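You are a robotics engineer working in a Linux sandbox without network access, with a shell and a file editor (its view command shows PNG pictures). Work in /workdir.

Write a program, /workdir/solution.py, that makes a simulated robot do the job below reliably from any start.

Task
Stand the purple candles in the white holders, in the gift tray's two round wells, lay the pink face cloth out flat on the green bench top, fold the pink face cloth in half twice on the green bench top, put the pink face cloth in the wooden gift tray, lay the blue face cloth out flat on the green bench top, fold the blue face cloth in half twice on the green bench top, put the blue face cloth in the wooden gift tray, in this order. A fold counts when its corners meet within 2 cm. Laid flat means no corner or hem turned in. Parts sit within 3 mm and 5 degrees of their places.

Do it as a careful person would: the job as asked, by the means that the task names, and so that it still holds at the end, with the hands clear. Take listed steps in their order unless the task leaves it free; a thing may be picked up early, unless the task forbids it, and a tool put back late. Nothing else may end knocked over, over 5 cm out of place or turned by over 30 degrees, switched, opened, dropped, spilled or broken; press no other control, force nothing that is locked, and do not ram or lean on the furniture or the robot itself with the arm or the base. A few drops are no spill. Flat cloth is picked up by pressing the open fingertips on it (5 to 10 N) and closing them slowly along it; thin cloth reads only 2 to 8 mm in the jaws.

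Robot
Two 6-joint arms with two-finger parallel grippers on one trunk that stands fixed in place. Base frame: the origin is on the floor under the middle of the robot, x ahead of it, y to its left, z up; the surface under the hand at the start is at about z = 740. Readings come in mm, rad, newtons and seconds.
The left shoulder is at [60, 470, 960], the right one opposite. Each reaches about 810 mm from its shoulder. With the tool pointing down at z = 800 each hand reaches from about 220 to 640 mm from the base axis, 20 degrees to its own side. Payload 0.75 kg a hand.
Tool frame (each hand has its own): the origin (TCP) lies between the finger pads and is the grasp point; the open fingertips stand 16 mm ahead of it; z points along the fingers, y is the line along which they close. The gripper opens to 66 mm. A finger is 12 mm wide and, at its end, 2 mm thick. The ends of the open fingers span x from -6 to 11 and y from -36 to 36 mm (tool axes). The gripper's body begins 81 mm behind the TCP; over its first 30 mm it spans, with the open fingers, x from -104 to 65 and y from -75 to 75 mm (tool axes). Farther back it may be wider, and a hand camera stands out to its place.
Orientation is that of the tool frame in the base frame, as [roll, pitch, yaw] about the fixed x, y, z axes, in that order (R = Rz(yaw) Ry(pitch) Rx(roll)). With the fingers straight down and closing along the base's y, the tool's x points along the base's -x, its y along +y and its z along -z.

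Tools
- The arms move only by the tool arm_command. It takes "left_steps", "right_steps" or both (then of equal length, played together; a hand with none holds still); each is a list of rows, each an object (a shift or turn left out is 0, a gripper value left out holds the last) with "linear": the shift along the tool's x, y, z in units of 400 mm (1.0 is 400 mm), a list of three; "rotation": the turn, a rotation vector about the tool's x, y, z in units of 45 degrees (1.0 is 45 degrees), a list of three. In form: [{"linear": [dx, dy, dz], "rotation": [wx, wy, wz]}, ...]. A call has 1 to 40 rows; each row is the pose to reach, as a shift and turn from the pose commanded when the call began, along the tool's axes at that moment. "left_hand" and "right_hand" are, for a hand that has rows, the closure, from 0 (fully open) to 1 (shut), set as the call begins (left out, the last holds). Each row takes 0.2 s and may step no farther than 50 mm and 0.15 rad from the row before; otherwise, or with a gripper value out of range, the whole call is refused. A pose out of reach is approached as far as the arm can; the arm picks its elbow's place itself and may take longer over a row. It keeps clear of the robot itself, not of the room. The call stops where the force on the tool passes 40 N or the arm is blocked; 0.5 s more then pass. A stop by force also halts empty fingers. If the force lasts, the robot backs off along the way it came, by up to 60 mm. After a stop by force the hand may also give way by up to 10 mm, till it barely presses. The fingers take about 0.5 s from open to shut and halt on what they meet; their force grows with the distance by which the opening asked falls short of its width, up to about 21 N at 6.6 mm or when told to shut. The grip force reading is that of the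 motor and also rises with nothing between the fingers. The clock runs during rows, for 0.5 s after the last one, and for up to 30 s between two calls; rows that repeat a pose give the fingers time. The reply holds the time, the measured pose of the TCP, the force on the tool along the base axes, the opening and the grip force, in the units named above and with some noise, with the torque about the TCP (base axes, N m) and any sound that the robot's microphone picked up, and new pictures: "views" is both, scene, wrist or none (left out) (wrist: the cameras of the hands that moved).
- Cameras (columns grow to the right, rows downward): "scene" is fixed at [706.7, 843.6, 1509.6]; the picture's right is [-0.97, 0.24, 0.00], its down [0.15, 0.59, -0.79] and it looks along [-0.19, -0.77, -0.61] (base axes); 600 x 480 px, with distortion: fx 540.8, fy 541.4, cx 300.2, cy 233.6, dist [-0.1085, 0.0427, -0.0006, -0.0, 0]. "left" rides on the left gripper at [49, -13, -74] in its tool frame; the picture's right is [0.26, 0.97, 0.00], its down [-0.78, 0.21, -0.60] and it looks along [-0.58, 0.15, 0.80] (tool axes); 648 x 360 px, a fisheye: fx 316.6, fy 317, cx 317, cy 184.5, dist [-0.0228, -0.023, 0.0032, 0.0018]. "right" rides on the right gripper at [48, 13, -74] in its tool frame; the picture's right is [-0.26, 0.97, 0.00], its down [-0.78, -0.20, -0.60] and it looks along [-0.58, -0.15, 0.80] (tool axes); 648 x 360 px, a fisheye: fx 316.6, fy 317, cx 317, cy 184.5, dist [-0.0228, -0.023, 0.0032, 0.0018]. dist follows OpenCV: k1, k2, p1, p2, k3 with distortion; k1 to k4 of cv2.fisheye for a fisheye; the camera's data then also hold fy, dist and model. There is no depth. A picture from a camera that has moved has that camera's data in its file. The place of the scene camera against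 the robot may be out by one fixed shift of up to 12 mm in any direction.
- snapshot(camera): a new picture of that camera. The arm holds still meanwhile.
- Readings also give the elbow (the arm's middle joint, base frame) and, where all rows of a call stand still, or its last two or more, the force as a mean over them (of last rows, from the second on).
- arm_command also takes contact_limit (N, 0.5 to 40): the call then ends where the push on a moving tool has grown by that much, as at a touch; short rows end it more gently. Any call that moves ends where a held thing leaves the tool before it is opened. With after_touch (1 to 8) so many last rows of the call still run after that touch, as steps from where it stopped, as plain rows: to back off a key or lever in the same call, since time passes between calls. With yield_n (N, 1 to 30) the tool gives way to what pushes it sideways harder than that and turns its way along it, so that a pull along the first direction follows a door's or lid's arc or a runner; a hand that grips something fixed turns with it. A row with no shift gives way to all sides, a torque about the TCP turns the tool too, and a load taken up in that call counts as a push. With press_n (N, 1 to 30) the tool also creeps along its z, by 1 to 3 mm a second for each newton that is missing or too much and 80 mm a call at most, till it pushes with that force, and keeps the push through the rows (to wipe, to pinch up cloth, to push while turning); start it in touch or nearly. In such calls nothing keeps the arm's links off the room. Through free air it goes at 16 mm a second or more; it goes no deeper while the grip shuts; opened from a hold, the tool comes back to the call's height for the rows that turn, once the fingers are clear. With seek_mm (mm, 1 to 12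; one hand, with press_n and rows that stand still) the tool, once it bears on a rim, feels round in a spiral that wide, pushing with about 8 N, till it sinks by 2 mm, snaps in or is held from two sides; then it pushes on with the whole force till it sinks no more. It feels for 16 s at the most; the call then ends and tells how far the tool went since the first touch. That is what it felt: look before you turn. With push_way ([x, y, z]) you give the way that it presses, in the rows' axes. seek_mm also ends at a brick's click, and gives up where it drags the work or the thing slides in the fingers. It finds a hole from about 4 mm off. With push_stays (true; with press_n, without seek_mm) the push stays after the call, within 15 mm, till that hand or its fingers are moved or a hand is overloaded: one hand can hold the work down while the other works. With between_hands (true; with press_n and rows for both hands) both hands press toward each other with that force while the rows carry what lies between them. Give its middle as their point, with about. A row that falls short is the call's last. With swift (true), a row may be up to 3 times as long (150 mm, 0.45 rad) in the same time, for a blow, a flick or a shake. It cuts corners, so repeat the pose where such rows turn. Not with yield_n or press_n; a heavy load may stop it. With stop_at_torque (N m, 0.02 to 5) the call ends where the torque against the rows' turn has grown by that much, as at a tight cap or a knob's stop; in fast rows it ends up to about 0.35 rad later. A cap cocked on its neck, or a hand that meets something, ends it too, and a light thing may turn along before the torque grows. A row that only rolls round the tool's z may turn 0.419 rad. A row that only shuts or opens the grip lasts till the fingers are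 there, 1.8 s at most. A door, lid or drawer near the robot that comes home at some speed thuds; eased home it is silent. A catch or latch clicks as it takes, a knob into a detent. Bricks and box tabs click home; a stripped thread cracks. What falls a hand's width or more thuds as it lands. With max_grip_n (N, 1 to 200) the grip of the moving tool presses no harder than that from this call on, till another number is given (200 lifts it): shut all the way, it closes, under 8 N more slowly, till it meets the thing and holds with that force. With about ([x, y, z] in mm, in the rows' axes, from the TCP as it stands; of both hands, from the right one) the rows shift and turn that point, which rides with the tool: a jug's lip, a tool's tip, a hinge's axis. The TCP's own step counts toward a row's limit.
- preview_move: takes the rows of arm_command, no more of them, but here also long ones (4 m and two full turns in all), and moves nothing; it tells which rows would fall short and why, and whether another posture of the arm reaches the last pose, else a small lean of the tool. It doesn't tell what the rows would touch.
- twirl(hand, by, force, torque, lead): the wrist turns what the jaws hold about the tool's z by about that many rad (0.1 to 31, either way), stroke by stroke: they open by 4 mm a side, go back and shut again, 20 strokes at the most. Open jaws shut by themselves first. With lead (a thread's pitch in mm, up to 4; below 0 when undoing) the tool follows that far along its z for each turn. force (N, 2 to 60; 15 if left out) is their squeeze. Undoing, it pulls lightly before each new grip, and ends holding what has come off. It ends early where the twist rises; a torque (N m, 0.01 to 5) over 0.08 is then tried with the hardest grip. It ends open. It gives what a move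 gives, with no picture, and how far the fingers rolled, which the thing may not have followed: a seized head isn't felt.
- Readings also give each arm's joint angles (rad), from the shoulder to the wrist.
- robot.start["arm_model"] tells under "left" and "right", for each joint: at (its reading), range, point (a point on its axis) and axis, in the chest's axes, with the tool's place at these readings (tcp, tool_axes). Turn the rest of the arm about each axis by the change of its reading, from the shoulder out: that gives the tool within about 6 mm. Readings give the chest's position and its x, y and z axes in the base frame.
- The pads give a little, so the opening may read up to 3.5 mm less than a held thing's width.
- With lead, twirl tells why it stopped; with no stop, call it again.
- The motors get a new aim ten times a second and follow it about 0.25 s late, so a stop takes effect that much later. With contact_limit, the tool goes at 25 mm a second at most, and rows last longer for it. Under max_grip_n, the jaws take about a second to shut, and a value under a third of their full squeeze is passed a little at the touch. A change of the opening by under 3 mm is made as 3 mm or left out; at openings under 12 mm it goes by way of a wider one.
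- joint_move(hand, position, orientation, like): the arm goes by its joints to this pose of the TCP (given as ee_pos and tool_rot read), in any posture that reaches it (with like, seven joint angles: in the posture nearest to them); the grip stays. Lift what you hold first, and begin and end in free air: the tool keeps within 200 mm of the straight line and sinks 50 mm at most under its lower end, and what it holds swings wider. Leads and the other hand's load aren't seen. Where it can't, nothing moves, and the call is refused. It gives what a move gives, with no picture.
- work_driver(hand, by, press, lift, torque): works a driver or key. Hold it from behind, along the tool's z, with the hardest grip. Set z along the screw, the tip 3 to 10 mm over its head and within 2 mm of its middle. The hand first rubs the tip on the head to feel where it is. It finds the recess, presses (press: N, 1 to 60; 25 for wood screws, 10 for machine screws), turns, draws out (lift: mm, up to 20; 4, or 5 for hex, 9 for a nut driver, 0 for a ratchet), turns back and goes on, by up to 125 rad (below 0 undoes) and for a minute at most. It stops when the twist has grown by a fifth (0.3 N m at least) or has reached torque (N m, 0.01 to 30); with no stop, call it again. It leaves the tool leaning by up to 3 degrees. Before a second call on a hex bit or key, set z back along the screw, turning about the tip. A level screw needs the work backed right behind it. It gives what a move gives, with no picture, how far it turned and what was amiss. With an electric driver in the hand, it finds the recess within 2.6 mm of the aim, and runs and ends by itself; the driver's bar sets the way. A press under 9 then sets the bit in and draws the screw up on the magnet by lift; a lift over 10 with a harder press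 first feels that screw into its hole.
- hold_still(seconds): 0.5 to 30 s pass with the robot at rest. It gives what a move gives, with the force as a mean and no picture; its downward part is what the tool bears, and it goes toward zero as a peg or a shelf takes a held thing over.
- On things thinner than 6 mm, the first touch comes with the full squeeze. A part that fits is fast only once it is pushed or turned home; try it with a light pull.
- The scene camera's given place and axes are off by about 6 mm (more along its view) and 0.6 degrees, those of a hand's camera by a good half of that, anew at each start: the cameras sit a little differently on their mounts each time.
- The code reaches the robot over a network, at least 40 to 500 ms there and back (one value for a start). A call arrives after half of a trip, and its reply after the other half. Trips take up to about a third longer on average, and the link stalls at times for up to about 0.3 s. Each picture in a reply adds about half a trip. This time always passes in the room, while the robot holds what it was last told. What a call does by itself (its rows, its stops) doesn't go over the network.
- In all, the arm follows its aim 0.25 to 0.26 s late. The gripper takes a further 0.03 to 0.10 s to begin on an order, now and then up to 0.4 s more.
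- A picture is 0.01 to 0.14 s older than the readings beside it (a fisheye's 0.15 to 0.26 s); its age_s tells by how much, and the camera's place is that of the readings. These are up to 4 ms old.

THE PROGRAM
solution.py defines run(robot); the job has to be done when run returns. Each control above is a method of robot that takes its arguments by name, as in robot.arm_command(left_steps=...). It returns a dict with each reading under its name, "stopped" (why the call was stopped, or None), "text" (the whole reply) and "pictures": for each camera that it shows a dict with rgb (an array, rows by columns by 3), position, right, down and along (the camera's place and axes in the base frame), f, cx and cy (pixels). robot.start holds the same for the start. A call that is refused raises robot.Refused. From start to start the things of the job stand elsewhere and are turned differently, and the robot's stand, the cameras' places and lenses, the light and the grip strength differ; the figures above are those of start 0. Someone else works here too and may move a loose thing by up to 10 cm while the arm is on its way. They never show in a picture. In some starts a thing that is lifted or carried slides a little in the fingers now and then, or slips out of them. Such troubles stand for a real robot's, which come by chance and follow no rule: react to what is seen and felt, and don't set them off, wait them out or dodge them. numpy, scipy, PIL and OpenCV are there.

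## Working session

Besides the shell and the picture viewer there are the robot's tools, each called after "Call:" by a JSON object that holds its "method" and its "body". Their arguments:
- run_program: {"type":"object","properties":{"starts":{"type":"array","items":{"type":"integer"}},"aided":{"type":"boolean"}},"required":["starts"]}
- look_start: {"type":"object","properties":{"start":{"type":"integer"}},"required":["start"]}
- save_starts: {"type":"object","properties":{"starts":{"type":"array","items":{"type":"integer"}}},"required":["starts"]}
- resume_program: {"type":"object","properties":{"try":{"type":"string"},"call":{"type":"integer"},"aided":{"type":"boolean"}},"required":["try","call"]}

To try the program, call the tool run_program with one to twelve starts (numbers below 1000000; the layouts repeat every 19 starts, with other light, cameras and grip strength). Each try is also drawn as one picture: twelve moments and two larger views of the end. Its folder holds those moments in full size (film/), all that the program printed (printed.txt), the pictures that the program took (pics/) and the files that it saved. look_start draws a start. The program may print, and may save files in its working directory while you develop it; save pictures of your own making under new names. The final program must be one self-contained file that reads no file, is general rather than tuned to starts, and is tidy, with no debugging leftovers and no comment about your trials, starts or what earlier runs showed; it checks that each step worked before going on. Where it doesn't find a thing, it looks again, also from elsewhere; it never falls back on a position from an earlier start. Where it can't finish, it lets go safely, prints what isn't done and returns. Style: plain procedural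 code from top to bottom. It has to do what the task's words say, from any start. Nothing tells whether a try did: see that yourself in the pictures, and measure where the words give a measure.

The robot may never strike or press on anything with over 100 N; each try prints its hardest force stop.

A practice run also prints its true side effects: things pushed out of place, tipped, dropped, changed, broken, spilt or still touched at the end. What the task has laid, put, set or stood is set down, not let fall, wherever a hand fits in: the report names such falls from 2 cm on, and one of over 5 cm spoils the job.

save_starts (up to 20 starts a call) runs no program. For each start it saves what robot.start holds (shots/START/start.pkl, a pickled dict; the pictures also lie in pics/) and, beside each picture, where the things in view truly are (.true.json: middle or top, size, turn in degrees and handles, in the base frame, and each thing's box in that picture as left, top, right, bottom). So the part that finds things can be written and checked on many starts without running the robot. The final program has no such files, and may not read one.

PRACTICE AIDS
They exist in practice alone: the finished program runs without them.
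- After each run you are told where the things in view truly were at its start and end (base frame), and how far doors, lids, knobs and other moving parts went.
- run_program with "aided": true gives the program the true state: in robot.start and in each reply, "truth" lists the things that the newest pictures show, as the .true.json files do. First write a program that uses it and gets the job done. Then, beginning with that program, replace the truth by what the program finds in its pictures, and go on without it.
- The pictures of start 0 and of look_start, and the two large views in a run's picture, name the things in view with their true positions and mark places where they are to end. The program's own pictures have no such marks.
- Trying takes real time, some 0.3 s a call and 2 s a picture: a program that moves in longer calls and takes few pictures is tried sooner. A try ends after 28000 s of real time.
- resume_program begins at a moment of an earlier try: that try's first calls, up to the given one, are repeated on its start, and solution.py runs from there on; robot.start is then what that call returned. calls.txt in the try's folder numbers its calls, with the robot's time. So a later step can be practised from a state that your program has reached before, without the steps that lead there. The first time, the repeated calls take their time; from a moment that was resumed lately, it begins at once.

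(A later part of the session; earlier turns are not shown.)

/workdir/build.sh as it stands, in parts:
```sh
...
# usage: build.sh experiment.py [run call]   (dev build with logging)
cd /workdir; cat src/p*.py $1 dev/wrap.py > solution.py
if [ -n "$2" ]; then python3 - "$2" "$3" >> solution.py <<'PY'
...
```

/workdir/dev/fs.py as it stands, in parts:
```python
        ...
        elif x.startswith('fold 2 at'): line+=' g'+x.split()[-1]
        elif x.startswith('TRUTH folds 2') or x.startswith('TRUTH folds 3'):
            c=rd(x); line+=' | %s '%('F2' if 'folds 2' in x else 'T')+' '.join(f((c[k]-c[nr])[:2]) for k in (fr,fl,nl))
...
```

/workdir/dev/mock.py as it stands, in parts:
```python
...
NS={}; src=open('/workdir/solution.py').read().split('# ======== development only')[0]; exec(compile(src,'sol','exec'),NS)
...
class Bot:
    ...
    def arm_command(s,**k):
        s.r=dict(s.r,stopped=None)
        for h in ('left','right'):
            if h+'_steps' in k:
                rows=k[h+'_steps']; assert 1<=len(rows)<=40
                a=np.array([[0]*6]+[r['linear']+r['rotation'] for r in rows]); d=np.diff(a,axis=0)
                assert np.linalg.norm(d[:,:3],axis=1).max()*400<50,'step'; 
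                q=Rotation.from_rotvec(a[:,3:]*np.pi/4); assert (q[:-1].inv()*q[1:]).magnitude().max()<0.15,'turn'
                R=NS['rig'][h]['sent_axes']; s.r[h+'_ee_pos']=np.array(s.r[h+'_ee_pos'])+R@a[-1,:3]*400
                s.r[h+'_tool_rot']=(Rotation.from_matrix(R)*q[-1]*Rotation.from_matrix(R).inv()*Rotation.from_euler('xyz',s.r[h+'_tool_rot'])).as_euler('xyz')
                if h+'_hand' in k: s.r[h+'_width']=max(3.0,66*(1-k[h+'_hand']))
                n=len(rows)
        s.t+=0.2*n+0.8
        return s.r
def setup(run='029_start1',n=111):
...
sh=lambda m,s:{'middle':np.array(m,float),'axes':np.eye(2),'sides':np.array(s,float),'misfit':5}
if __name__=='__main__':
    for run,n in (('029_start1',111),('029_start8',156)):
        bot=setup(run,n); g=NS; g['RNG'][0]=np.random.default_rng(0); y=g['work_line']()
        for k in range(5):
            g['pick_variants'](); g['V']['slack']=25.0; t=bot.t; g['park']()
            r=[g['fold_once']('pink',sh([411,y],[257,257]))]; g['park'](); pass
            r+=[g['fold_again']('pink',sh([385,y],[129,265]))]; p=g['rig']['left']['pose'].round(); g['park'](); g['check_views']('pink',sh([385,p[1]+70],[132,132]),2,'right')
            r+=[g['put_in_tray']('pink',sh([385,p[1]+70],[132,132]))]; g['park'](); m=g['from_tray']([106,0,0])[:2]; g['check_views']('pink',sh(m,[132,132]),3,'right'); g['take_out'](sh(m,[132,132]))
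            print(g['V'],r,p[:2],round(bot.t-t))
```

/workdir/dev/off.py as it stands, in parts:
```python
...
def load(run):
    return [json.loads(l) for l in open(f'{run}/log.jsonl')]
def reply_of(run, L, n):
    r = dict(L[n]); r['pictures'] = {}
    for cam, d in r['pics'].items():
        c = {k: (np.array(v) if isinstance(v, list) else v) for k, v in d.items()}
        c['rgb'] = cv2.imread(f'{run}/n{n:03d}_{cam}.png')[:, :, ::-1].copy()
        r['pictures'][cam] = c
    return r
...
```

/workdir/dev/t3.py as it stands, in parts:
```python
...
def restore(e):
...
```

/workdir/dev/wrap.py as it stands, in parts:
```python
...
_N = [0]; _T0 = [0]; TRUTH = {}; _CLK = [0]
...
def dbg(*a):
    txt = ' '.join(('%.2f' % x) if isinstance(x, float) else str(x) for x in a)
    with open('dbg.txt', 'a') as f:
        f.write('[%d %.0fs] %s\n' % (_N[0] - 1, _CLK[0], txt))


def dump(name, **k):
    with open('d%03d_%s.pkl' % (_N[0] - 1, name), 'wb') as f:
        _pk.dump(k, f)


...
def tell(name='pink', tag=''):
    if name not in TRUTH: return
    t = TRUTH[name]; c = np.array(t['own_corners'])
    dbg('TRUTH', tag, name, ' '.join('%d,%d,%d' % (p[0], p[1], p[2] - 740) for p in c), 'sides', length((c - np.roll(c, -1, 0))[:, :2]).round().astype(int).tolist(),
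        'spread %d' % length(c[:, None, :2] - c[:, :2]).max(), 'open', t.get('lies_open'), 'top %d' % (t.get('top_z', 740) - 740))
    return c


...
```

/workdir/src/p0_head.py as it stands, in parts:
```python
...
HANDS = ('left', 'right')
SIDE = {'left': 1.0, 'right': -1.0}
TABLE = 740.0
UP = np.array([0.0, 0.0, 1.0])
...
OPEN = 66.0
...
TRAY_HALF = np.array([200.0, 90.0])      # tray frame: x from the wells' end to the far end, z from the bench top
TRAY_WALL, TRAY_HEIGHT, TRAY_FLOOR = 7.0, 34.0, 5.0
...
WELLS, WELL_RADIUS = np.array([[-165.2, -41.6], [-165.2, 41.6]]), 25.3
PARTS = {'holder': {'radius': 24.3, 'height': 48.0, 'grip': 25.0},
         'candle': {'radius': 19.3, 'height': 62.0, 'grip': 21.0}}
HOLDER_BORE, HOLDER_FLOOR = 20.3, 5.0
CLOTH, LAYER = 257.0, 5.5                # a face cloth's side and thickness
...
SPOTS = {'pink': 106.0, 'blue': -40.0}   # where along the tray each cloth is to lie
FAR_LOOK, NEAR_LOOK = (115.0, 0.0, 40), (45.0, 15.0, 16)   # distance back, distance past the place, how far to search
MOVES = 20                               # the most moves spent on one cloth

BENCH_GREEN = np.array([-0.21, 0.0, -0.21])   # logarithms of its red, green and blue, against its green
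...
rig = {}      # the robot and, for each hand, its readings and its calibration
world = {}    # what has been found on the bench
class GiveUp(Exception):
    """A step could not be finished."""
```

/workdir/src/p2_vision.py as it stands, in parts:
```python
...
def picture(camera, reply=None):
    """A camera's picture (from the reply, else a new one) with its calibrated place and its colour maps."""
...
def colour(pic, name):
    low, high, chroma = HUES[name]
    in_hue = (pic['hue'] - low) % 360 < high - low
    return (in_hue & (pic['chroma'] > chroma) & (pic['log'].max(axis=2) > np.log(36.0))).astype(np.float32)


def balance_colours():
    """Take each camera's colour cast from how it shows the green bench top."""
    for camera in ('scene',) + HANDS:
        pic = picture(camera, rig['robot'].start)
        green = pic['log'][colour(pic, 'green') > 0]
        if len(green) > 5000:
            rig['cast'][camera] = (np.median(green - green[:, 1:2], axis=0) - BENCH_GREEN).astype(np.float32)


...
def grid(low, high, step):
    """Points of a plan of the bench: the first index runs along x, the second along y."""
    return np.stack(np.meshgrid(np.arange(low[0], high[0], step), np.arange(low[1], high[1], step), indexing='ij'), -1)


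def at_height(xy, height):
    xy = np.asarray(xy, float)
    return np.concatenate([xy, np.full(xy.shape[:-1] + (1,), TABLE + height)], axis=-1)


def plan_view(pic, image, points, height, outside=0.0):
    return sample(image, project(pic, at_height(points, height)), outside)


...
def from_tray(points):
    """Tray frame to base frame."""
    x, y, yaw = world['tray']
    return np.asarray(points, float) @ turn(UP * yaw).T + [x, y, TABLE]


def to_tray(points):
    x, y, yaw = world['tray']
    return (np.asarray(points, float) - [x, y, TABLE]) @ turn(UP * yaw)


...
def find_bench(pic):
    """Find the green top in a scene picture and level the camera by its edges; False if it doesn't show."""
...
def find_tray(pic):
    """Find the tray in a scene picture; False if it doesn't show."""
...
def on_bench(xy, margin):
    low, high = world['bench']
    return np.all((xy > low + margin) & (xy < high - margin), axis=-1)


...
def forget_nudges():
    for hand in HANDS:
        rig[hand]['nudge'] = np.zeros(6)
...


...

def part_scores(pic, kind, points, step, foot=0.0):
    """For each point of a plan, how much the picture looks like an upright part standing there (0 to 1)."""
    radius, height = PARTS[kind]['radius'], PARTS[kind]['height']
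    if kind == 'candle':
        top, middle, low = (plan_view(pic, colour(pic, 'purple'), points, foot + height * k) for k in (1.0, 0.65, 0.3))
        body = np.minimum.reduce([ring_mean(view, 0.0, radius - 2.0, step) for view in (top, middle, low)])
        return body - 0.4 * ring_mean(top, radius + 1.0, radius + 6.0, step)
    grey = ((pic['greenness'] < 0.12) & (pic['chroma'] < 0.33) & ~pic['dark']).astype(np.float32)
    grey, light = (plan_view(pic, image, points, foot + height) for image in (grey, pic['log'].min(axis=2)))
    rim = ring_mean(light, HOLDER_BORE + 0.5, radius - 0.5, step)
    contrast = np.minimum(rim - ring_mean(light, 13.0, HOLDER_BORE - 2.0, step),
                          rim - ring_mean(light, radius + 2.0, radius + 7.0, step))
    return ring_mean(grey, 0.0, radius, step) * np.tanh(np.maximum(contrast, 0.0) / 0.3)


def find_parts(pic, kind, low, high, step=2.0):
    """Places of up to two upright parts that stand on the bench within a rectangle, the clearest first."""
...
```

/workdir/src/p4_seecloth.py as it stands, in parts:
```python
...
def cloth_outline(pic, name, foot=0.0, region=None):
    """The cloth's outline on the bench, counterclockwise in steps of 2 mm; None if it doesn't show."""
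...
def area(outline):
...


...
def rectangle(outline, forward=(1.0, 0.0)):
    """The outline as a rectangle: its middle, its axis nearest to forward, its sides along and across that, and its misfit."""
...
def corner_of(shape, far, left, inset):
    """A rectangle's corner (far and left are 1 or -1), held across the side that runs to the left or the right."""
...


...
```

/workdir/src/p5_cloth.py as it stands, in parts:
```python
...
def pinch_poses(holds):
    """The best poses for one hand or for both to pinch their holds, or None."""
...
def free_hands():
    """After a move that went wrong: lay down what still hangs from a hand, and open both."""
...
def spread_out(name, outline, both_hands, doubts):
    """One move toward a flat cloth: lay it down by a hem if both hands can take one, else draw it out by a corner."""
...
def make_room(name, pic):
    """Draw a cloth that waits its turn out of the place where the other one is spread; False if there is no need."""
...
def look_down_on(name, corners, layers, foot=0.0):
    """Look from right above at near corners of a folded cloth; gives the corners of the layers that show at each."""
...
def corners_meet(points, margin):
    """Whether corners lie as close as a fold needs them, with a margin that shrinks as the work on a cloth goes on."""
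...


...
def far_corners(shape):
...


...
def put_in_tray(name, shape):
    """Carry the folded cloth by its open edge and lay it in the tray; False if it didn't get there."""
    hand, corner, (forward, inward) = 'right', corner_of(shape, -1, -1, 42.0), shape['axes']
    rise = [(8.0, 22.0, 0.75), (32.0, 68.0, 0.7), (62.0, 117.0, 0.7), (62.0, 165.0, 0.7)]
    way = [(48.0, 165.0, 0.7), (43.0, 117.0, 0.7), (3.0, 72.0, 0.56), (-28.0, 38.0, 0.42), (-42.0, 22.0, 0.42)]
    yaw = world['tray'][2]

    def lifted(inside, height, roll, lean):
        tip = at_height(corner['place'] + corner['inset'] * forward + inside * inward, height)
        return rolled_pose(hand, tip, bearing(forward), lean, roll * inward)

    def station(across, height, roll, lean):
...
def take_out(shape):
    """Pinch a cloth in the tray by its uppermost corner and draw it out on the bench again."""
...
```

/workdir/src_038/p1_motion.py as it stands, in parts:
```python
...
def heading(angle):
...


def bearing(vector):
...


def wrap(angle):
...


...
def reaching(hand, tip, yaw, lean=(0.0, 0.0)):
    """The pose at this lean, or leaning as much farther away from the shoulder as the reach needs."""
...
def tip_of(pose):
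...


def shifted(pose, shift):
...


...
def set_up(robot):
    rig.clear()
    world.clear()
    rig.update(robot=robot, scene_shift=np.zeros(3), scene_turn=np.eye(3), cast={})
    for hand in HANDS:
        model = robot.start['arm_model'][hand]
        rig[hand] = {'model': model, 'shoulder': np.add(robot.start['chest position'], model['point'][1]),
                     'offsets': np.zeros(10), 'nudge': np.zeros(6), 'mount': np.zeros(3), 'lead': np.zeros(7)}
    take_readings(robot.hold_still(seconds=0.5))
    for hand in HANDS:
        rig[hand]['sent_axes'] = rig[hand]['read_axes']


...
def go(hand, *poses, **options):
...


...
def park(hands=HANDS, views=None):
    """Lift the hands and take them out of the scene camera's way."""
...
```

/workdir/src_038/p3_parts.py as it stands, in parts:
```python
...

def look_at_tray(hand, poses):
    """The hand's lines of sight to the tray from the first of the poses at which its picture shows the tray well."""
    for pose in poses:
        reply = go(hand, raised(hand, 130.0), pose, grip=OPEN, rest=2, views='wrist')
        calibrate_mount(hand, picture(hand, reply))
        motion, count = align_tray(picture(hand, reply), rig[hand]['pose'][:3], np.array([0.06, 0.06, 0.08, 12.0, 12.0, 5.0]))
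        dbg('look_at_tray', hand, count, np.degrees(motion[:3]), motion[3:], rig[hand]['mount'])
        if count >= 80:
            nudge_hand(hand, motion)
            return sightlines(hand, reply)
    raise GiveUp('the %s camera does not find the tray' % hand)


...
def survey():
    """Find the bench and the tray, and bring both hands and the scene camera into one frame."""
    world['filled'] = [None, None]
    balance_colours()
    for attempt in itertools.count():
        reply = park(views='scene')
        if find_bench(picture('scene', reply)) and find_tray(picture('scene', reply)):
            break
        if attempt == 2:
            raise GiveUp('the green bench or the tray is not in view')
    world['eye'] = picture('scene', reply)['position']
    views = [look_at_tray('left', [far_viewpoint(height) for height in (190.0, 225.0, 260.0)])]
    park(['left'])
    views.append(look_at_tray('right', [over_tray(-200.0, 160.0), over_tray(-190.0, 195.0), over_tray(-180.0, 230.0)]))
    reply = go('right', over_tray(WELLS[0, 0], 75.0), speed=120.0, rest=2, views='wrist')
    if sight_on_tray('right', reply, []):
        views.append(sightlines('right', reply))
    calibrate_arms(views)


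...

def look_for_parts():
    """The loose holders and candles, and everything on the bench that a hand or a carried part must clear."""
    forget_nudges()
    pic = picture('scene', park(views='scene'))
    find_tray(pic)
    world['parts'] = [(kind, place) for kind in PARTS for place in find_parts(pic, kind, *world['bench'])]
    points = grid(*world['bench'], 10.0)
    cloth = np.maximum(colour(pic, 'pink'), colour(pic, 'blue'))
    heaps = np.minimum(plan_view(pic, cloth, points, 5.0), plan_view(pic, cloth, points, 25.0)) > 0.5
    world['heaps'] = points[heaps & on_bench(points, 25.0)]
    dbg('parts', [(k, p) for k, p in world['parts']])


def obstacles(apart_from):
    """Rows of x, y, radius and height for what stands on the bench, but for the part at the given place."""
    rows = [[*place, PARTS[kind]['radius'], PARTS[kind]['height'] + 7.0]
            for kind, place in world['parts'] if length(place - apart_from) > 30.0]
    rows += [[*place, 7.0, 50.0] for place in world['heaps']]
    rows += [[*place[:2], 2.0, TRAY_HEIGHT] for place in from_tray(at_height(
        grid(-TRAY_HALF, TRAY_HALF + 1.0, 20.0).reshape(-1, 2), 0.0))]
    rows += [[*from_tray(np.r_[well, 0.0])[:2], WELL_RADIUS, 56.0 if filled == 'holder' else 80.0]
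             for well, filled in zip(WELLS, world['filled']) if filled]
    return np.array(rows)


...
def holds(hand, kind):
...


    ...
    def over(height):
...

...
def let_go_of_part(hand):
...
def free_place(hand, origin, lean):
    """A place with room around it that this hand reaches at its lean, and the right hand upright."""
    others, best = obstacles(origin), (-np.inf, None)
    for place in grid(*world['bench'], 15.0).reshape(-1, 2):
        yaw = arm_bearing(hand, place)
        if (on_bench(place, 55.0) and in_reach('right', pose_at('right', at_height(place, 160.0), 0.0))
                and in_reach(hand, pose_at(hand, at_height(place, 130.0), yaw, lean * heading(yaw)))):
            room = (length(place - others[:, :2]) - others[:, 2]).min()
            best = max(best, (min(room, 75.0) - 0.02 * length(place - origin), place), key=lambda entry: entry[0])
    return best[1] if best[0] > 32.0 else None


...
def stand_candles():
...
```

```bash
cd /workdir && cat > src/p6_job.py <<'EOF'


# ---------------------------------------------------------------- the job

def has_shape(shape, folds):
    """Whether an outline is that of a cloth that lies flat (0 folds) or is folded once or twice."""
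    sides, tolerance, misfit = SHAPES[folds]
    return np.abs(shape['sides'] - sides).max() < tolerance and shape['misfit'] < misfit + 1.5 * world['leeway']


def find_cloth(name):
    """A picture that shows the cloth, and its outline there."""
    for pic in pictures_of_bench():
        outline = cloth_outline(pic, name)
        if outline is not None:
            return pic, outline
    raise GiveUp('the %s face cloth is nowhere to be seen' % name)


def shape_in_tray(name, pic):
    """The rectangle of a cloth that has its middle in the tray, else None."""
    outline = cloth_outline(pic, name, 18.0)
    if outline is None or np.any(np.abs(to_tray(at_height(outline.mean(axis=0), 0.0))[:2]) > TRAY_HALF):
        return None
    beyond = (np.abs(to_tray(at_height(outline, 0.0))[:, :2]) - TRAY_HALF).max()
    return {**rectangle(outline, heading(world['tray'][2])), 'beyond': beyond}


def lies_packed(name, shape):
    """Whether a cloth lies within the tray's walls, still neatly folded."""
    dbg('in tray', shape['sides'], 'misfit %.0f beyond %.0f' % (shape['misfit'], shape['beyond']), to_tray(at_height(shape['middle'], 0.0))[:2] - [SPOTS[name], 0.0])
    if not (has_shape(shape, 3) and shape['beyond'] < 12.0 + 2.0 * world['leeway']):
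        return False
    points = look_down_on(name, {'right': corner_of(shape, -1, -1, 20.0)}, 4, TRAY_FLOOR)['right']
    tell(name, 'look3')
    return corners_meet(points, 2.5)


def pack_cloth(name, waiting):
    """Lay a cloth out flat, fold it twice and put it in the tray; what doesn't come out well is done over."""
    folds, fumbles, doubts, widest, stale, shoves = 0, 0, [], 0.0, 0, 0
    for moves in range(MOVES):
        world['leeway'] = min(3.5, 0.08 * moves)
        doubts += free_hands()
        pic, outline = find_cloth(name)
        tell(name, 'folds %d' % folds)
        if waiting and folds == 0 and shoves < 4 and make_room(waiting, pic):
            shoves += 1
            continue
        shape = shape_in_tray(name, pic)
        if shape is not None:
            if folds == 3 and lies_packed(name, shape):
                return
            folds, doubts = 0, take_out(shape)
            continue
        shape = rectangle(outline)
        dbg('SHAPE', folds, shape['sides'], 'misfit %.0f area %.2f' % (shape['misfit'], area(outline) / CLOTH ** 2), shape['middle'], has_shape(shape, folds))
        if folds == 3 or fumbles == 3 or not has_shape(shape, folds):
            folds = 0
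        if folds == 0 and not (fumbles < 3 and has_shape(shape, 0) and shape['axes'][0, 0] > 0.96 and pinch_poses(far_corners(shape))):
            fumbles, stale, widest = 0, 0 if area(outline) > 1.03 * widest else stale + 1, max(widest, area(outline))
            if spread_out(name, outline, stale < 2, doubts) == 1:
                stale, widest = 0, 0.0
            continue
        if folds == 0: dbg('VARIANTS', {'slack': 25})
        if folds == 2: dbg('SCOOPV', {'s3': 'D', 'grip3': 200, 'down': 0.9, 'up': 0.65})
        find_tray(pic)
        done = (fold_once, fold_again, put_in_tray)[folds](name, shape)
        folds, fumbles = (folds + 1, 0) if done else (folds, fumbles + 1)
        doubts, widest, stale = [], 0.0, 0
    raise GiveUp('the %s face cloth does not come out neatly' % name)


def look_over_tray():
    """With the hands clear, make sure that the candles and both cloths are in the tray."""
    pic = picture('scene', park(views='scene'))
    find_tray(pic)
    for well in WELLS:
        place = from_tray(np.r_[well, 0.0])[:2]
        scores = part_scores(pic, 'candle', grid(place - 36.0, place + 37.0, 2.0), 2.0, TRAY_FLOOR + HOLDER_FLOOR + 40.0, 22.0)
        dbg('candle score', scores[14:23, 14:23].max())
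        if scores[14:23, 14:23].max() < 0.4:
            raise GiveUp('a candle does not show in its well')
    for name in SPOTS:
        if shape_in_tray(name, pic) is None:
            raise GiveUp('the %s face cloth does not show in the tray' % name)


def let_go_safely():
    """Set down what the hands hold and take them out of the way."""
    for hand in HANDS:
        if any(holds(hand, kind) for kind in PARTS):
            pose = rig[hand]['pose']
            go(hand, shifted(pose, UP * (TABLE + 10.0 - tip_of(pose)[2])), speed=25.0, contact_limit=7.0)
            let_go_of_part(hand)
    free_hands()
    park()


def run(robot):
    to_do = ['standing the candles in their holders in the wells', 'flattening, folding and packing the pink face cloth',
             'flattening, folding and packing the blue face cloth', 'the last look at the packed tray']
    set_up(robot)
    try:
        survey()
        stand_candles()
        dbg('CANDLES DONE')
        to_do.pop(0)
        pack_cloth('pink', 'blue')
        dbg('PACKED pink')
        to_do.pop(0)
        pack_cloth('blue', None)
        dbg('PACKED blue')
        to_do.pop(0)
        look_over_tray()
        tell('pink', 'final'); tell('blue', 'final')
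        print('The gift tray is packed.')
    except (GiveUp, robot.Refused) as problem:
        dbg('GAVE UP', problem)
        print('Stopped: %s. Not done: %s.' % (problem, '; '.join(to_do)))
        let_go_safely()
EOF
python3 - <<'EOF'
p='src/p0_head.py'; s=open(p).read()
s=s.replace('''MOVES = 20                               # the most moves spent on one cloth
''','''MEET = 20.0                              # how close a fold's corners must lie
OFFSETS = {'left': (-1.5, -11.5), 'right': (3.0, 9.0), 'page': (5.0, 1.0)}   # upper corners from lower ones: forward, left
SHAPES = [((CLOTH, CLOTH), 16.0, 12.5), ((131.5, 261.0), 16.0, 19.0),        # sides, their tolerance and the misfit of a cloth
          ((138.0, 143.0), 22.0, 24.0), ((130.0, 132.0), 24.0, 30.0)]        # flat, folded once, folded twice and in the tray
MOVES = 80                               # the most moves spent on one cloth
''')
open(p,'w').write(s)

p='src/p1_motion.py'; s=open(p).read()
s=s.replace('''    rig.update(robot=robot''','''    world.update(filled=[None, None], misses={aim: [] for aim in OFFSETS})
    rig.update(robot=robot''')
open(p,'w').write(s)

p='src/p2_vision.py'; s=open(p).read()
s=s.replace('''def part_scores(pic, kind, points, step, foot=0.0):
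    """For each point of a plan, how much the picture looks like an upright part standing there (0 to 1)."""
    radius, height = PARTS[kind]['radius'], PARTS[kind]['height']
''','''def part_scores(pic, kind, points, step, foot=0.0, height=None):
    """For each point of a plan, how much the picture looks like an upright part standing there (0 to 1)."""
    radius, height = PARTS[kind]['radius'], height or PARTS[kind]['height']
''')
open(p,'w').write(s)

p='src/p3_parts.py'; s=open(p).read()
s=s.replace('''def look_at_tray(hand, poses):''','''def pictures_of_bench():
    """The scene camera's picture and then, for as long as more are asked for, the hands' pictures from high up."""
    yield picture('scene', park(views='scene'))
    for hand, swing in itertools.product(HANDS, (-0.7, 0.0)):
        outward = heading(SIDE[hand] * swing)
        pose = reaching(hand, at_height(rig[hand]['shoulder'][:2] + 360.0 * outward, 280.0), bearing(outward))
        pic = picture(hand, go(hand, pose, grip=OPEN, rest=2, views='wrist'))
        park([hand])
        yield pic
    yield picture('scene')


def look_at_tray(hand, poses):''')
a=s.index("    world['filled'] = [None, None]\n"); b=s.index("    views = [look_at_tray('left'")
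s=s[:a]+'''    balance_colours()
    if not any(find_bench(pic) for pic in pictures_of_bench() if pic['camera'] == 'scene'):
        raise GiveUp('the green bench top is not in view')
    if not any(find_tray(pic) for pic in pictures_of_bench()):
        raise GiveUp('the gift tray is not in view')
    world['eye'] = np.add(rig['robot'].start['pictures']['scene']['position'], rig['scene_shift'])
'''+s[b:]
a=s.index("def look_for_parts():"); b=s.index("def obstacles(")
s=s[:a]+'''def look_for_parts(wanted):
    """The places of the loose parts of a kind; also notes what a hand or a carried part must clear on the bench."""
    forget_nudges()
    for pic in pictures_of_bench():
        if pic['camera'] == 'scene':
            find_tray(pic)
            points, cloth = grid(*world['bench'], 10.0), np.maximum(colour(pic, 'pink'), colour(pic, 'blue'))
            heaps = np.minimum(plan_view(pic, cloth, points, 5.0), plan_view(pic, cloth, points, 25.0)) > 0.5
            world.update(heaps=points[heaps & on_bench(points, 25.0)], parts=[])
        world['parts'] += [(kind, place) for kind in PARTS for place in find_parts(pic, kind, *world['bench'])]
        dbg('parts', pic['camera'], [(k, p) for k, p in world['parts']])
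        places = [place for kind, place in world['parts'] if kind == wanted]
        if places:
            return places
    raise GiveUp('a %s is nowhere to be seen' % wanted)


'''+s[b:]
s=s.replace('''        look_for_parts()
        places = [place for name, place in world['parts'] if name == kind]
        if not places:
            continue
''','''        places = look_for_parts(kind)
''')
open(p,'w').write(s)
EOF
grep -n "stop = free_place" -B3 -A12 src/p3_parts.py; tail -30 runs/037_start30/dbg.txt | cut -c1-200 | grep -v quiet
```

```text
322-        direct = hand == 'right' and lean == 0.0
323-        if not direct:
324-            lean = max(lean, 0.25)
325:            stop = free_place(hand, place, lean)
326-        dbg('stand', kind, index, hand, place, yaw, lean)
327-        if not pick_part(hand, kind, place, yaw, lean):
328-            continue
329-        place = foot_of(hand, kind)[:2]
330-        if not direct:
331-            set_part_down(hand, kind, stop, arm_bearing(hand, stop))
332-        elif seat_part(hand, kind, WELLS[index]):
333-            if leave_seated(hand, kind, WELLS[index]):
334-                world['filled'][index] = kind
335-                return
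336-        elif holds(hand, kind):
337-            set_part_down(hand, kind, place, yaw)
[151 264s] parts [('holder', array([ 354. , -107.9])), ('holder', array([472. , -41.9])), ('candle', array([416. ,  82.1])), ('candle', array([486. ,  90.1]))]
[151 264s] stand holder 0 right [ 354.  -107.9] 0.89 0.00
[153 268s] pick right holder expected [ 354.  -107.9] seen [ 331.  -104.9] [ 330.2 -106.7  792.3] 61
[154 270s] pick right holder expected [ 330.2 -106.7] seen [ 331.2 -104.7] [ 329.9 -105.9  792.8] 71
[158 275s] held holder 62 [ 4.2  0.5 -7.1] [-0.4  0.2] top [ 329.6 -105.3  811.1] [0.3 1. ]
[161 280s] held holder 55 [ 2.9 -0.1 -7.1] [-1.   0.2] top [ 339.6 -328.7  825.1] [ 1.2 -0.1]
[161 280s] mouth [4, 7] [-0.7  1.1  0. ] foot [-0.1 -1.  13.9]
[162 282s] held holder 49 [ 3.1 -0.1 -7.5] [-0.6  0.2] top [ 339.7 -329.1  820.6] [-0.3  0.2]
[162 282s] mouth [0, 0] [0. 0. 0.] foot [-6.3  0.5  8.6]
[166 288s] STOPPED stopped in row 4 (right hand): the force on the tool changed by as much as was asked; the commanded pose now l
[168 291s] Traceback (most recent call last):
  File "solution.py", line 1716, in run
    _run(_Proxy(robot))
    ~~~~^^^^^^^^^^^^^^^
  File "solution.py", line 1615, in run
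    stand_candles()
    ~~~~~~~~~~~~~^^
  File "solution.py", line 963, in stand_candles
    stand_part(kind, index)
    ~~~~~~~~~~^^^^^^^^^^^^^
  File "solution.py", line 956, in stand_part
    raise GiveUp('a %s could not be stood in its place' % kind)
<run_path>.GiveUp: a holder could not be stood in its place
```

```bash
cd /workdir && python3 - <<'EOF'
p='src/p3_parts.py'; s=open(p).read()
s=s.replace("    return best[1] if best[0] > 32.0 else None\n","    return best[1]\n")
s=s.replace('"""A place with room around it that this hand','"""The roomiest place nearby that this hand')
s=s.replace("others, best = obstacles(origin), (-np.inf, None)","others, best = obstacles(origin), (-np.inf, origin)")
open(p,'w').write(s)
p='src/p6_job.py'; s=open(p).read()
s=s.replace("        find_tray(pic)\n        done =","        done =")
open(p,'w').write(s)
p='src/p5_cloth.py'; s=open(p).read()
s=s.replace('''    hand, corner, (forward, inward) = 'right', corner_of(shape, -1, -1, 42.0), shape['axes']
''','''    find_tray(picture('scene'))
    hand, corner, (forward, inward) = 'right', corner_of(shape, -1, -1, 42.0), shape['axes']
''')
open(p,'w').write(s)
p='dev/wrap.py'; s=open(p).read()
s=s.replace('''    with open('d%03d_%s.pkl' % (_N[0] - 1, name), 'wb') as f:
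        _pk.dump(k, f)
''','''    pass
''')
open(p,'w').write(s)
p='dev/mock.py'; s=open(p).read()
a=s.index("if __name__=='__main__':")
s=s[:a]+'''if __name__=='__main__':
    for run,n in (('029_start1',111),('029_start8',156)):
        bot=setup(run,n); g=NS; g['world']['leeway']=0.0; g['find_tray']=lambda p:True
        g['layer_corners']=lambda pic,name,c,l,f: np.array([c['place'],c['place']+[2,3]])
        for eye in ([700,800,1500.],[700,-900,1450.]):
            g['world']['eye']=np.array(eye); y=g['work_line'](); t=bot.t; g['park']()
            r=[g['fold_once']('pink',sh([411,y],[257,257]))]; g['park'](); t1=bot.t
            r+=[g['fold_again']('pink',sh([385,y],[129,265]))]; p=g['tip_of'](g['rig']['right']['pose']).round(); g['park'](); t2=bot.t
            r+=[g['put_in_tray']('pink',sh([385,p[1]+70],[132,132]))]; g['park'](); m=g['from_tray']([106,0,0])[:2]; r+=[g['lies_packed']('pink',dict(sh(m,[132,132]),beyond=0))]; g['park'](); t3=bot.t; g['take_out'](sh(m,[132,132]))
            print(round(y),r,p[:2],round(t1-t),round(t2-t1),round(t3-t2))
        t=bot.t
        for pic in g['pictures_of_bench'](): print(round(bot.t-t),end=' ')
        g['let_go_safely']()
'''
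s=s.replace("s.r[h+'_width']=max(3.0,","s.r[h+'_width']=max(8.0,")
open(p,'w').write(s)
EOF
./build.sh /dev/null && cd dev && python3 mock.py && cat > t75.py <<'EOF'
from t3 import *
NS['dbg']=lambda *a: print(*a,end=' | ') if a[0] in('candle score','in tray') else None
for run in sorted(glob.glob('../runs/038_start*')):
    L=load(run); 
    for l in open(run+'/dbg.txt'):
        if 'TRUTH folds 3' in l:
            n=int(l[1:].split()[0]); name=l.split()[5]; restore(L[n]); pic=picture('scene',reply_of(run,L,n)); s=shape_in_tray(name,pic)
            sc=[]
            for well in WELLS:
                place = from_tray(np.r_[well, 0.0])[:2]
                sc.append(part_scores(pic, 'candle', grid(place - 36.0, place + 37.0, 2.0), 2.0, TRAY_FLOOR + HOLDER_FLOOR + 40.0, 22.0)[14:23,14:23].max())
            print(run[-7:],n,name,'%.2f %.2f'%tuple(sc), 'eye %d'%pic['position'][1], s and (s['sides'].round(),round(s['misfit']),round(s['beyond'])), l.split('spread')[1].strip())
EOF
python3 t75.py
```

```text
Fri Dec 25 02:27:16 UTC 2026
     lean 0.15
     lean -0.05
-34 [True, np.True_, True, np.True_] [321.  37.] 30 43 43
     lean 0.15
     lean -0.05
-2 [True, np.True_, True, np.True_] [321.  37.] 31 43 43
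4 9 15 20 26 26      lean 0.15
     lean -0.05
61 [True, np.True_, True, np.True_] [321.  37.] 30 42 42
     lean 0.15
     lean -0.05
101 [True, np.True_, True, np.True_] [321.  37.] 31 42 42
4 9 15 20 26 26 start25 223 pink 0.87 0.86 eye -891 (array([133., 133.]), 30, 2) 18 open 0.24 top 61
start25 297 pink 0.87 0.86 eye -891 (array([132., 135.]), 8, -5) 21 open 0.27 top 37
start25 395 blue 0.87 0.86 eye -891 (array([135., 130.]), 10, -8) 17 open 0.28 top 42
start25 480 blue 0.87 0.86 eye -891 (array([129., 132.]), 12, -2) 18 open 0.27 top 42
start30 300 pink 0.87 0.87 eye -816 (array([131., 124.]), 11, -1) 16 open 0.24 top 49
start30 376 blue 0.87 0.87 eye -816 (array([128., 135.]), 6, -10) 17 open 0.28 top 40
start30 472 blue 0.87 0.88 eye -816 (array([129., 135.]), 9, -7) 16 open 0.26 top 44
start32 226 pink 0.86 0.86 eye -1156 (array([129., 143.]), 11, -3) 19 open 0.26 top 40
start32 313 blue 0.86 0.86 eye -1156 (array([128., 142.]), 12, -7) 24 open 0.27 top 41
start32 418 blue 0.85 0.86 eye -1156 (array([130., 137.]), 9, -9) 15 open 0.26 top 37
start34 227 pink 0.86 0.87 eye -871 (array([127., 138.]), 9, -13) 16 open 0.26 top 42
start34 339 pink 0.86 0.87 eye -871 (array([130., 140.]), 10, -16) 18 open 0.27 top 38
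start34 415 blue 0.86 0.86 eye -871 (array([129., 137.]), 16, -7) 18 open 0.25 top 41
start34 499 blue 0.86 0.86 eye -871 (array([129., 129.]), 8, -13) 16 open 0.27 top 41
start35 209 pink 0.84 0.85 eye 859 (array([134., 135.]), 10, -14) 14 open 0.27 top 38
start35 282 pink 0.84 0.85 eye 859 (array([129., 130.]), 10, -17) 9 open 0.25 top 43
start35 402 blue 0.84 0.85 eye 859 (array([133., 135.]), 20, -4) 26 open 0.27 top 49
start35 475 blue 0.84 0.84 eye 859 (array([132., 121.]), 25, -22) 24 open 0.25 top 46
start36 198 pink 0.84 0.84 eye 916 (array([129., 123.]), 10, -12) 19 open 0.27 top 38
start36 296 pink 0.85 0.85 eye 916 (array([126., 116.]), 14, -23) 26 open 0.27 top 42
start36 372 blue 0.84 0.82 eye 916 (array([131., 125.]), 10, -9) 21 open 0.28 top 37
start36 456 blue 0.84 0.82 eye 916 (array([126., 124.]), 15, -12) 18 open 0.26 top 38
start37 319 pink 0.89 0.89 eye -848 None 260 open 0.45 top 45
start37 451 pink 0.89 0.89 eye -848 (array([129., 140.]), 17, 0) 27 open 0.26 top 46
start38 180 pink 0.86 0.87 eye -940 (array([133., 144.]), 13, -11) 15 open 0.26 top 49
start38 338 pink 0.86 0.87 eye -940 (array([130., 138.]), 8, -2) 20 open 0.27 top 38
start39 174 pink 0.88 0.86 eye -587 (array([132., 134.]), 8, -10) 14 open 0.27 top 38
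start39 257 pink 0.86 0.86 eye -587 (array([136., 133.]), 9, -19) 24 open 0.28 top 39
start39 333 blue 0.86 0.86 eye -587 (array([127., 128.]), 11, -22) 22 open 0.25 top 50
start39 432 blue 0.86 0.86 eye -587 (array([123., 130.]), 17, -9) 16 open 0.25 top 50
start39 534 blue 0.86 0.86 eye -587 (array([126., 130.]), 13, -7) 25 open 0.26 top 44
start40 326 pink 0.84 0.85 eye 933 (array([133., 130.]), 23, -25) 18 open 0.26 top 44
start42 240 pink 0.86 0.86 eye -605 (array([129., 139.]), 9, -10) 19 open 0.26 top 36
start42 366 pink 0.86 0.86 eye -605 (array([127., 135.]), 7, -14) 14 open 0.26 top 37
start42 504 blue 0.86 0.86 eye -605 (array([128., 130.]), 11, -6) 14 open 0.26 top 41
start50 167 pink 0.85 0.85 eye 639 (array([127., 119.]), 9, -21) 22 open 0.25 top 48
start50 250 pink 0.85 0.85 eye 639 (array([127., 132.]), 10, -20) 16 open 0.27 top 45
start50 326 blue 0.85 0.86 eye 639 (array([129., 131.]), 9, -22) 22 open 0.27 top 39
start50 455 blue 0.85 0.86 eye 639 (array([127., 111.]), 21, -23) 36 open 0.24 top 57
```

```bash
cd /workdir && sed -i "s/shape\['beyond'\] < 12.0 + 2.0/shape['beyond'] < 5.0 + 2.0/" src/p6_job.py && sed -i "s/((130.0, 132.0), 24.0, 30.0)/((130.0, 132.0), 22.0, 26.0)/" src/p0_head.py && ./build.sh /dev/null && rm -rf src_039 && cp -r src src_039 && python3 -m pyflakes solution.py 2>/dev/null | head
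```

```text
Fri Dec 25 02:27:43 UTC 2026
```

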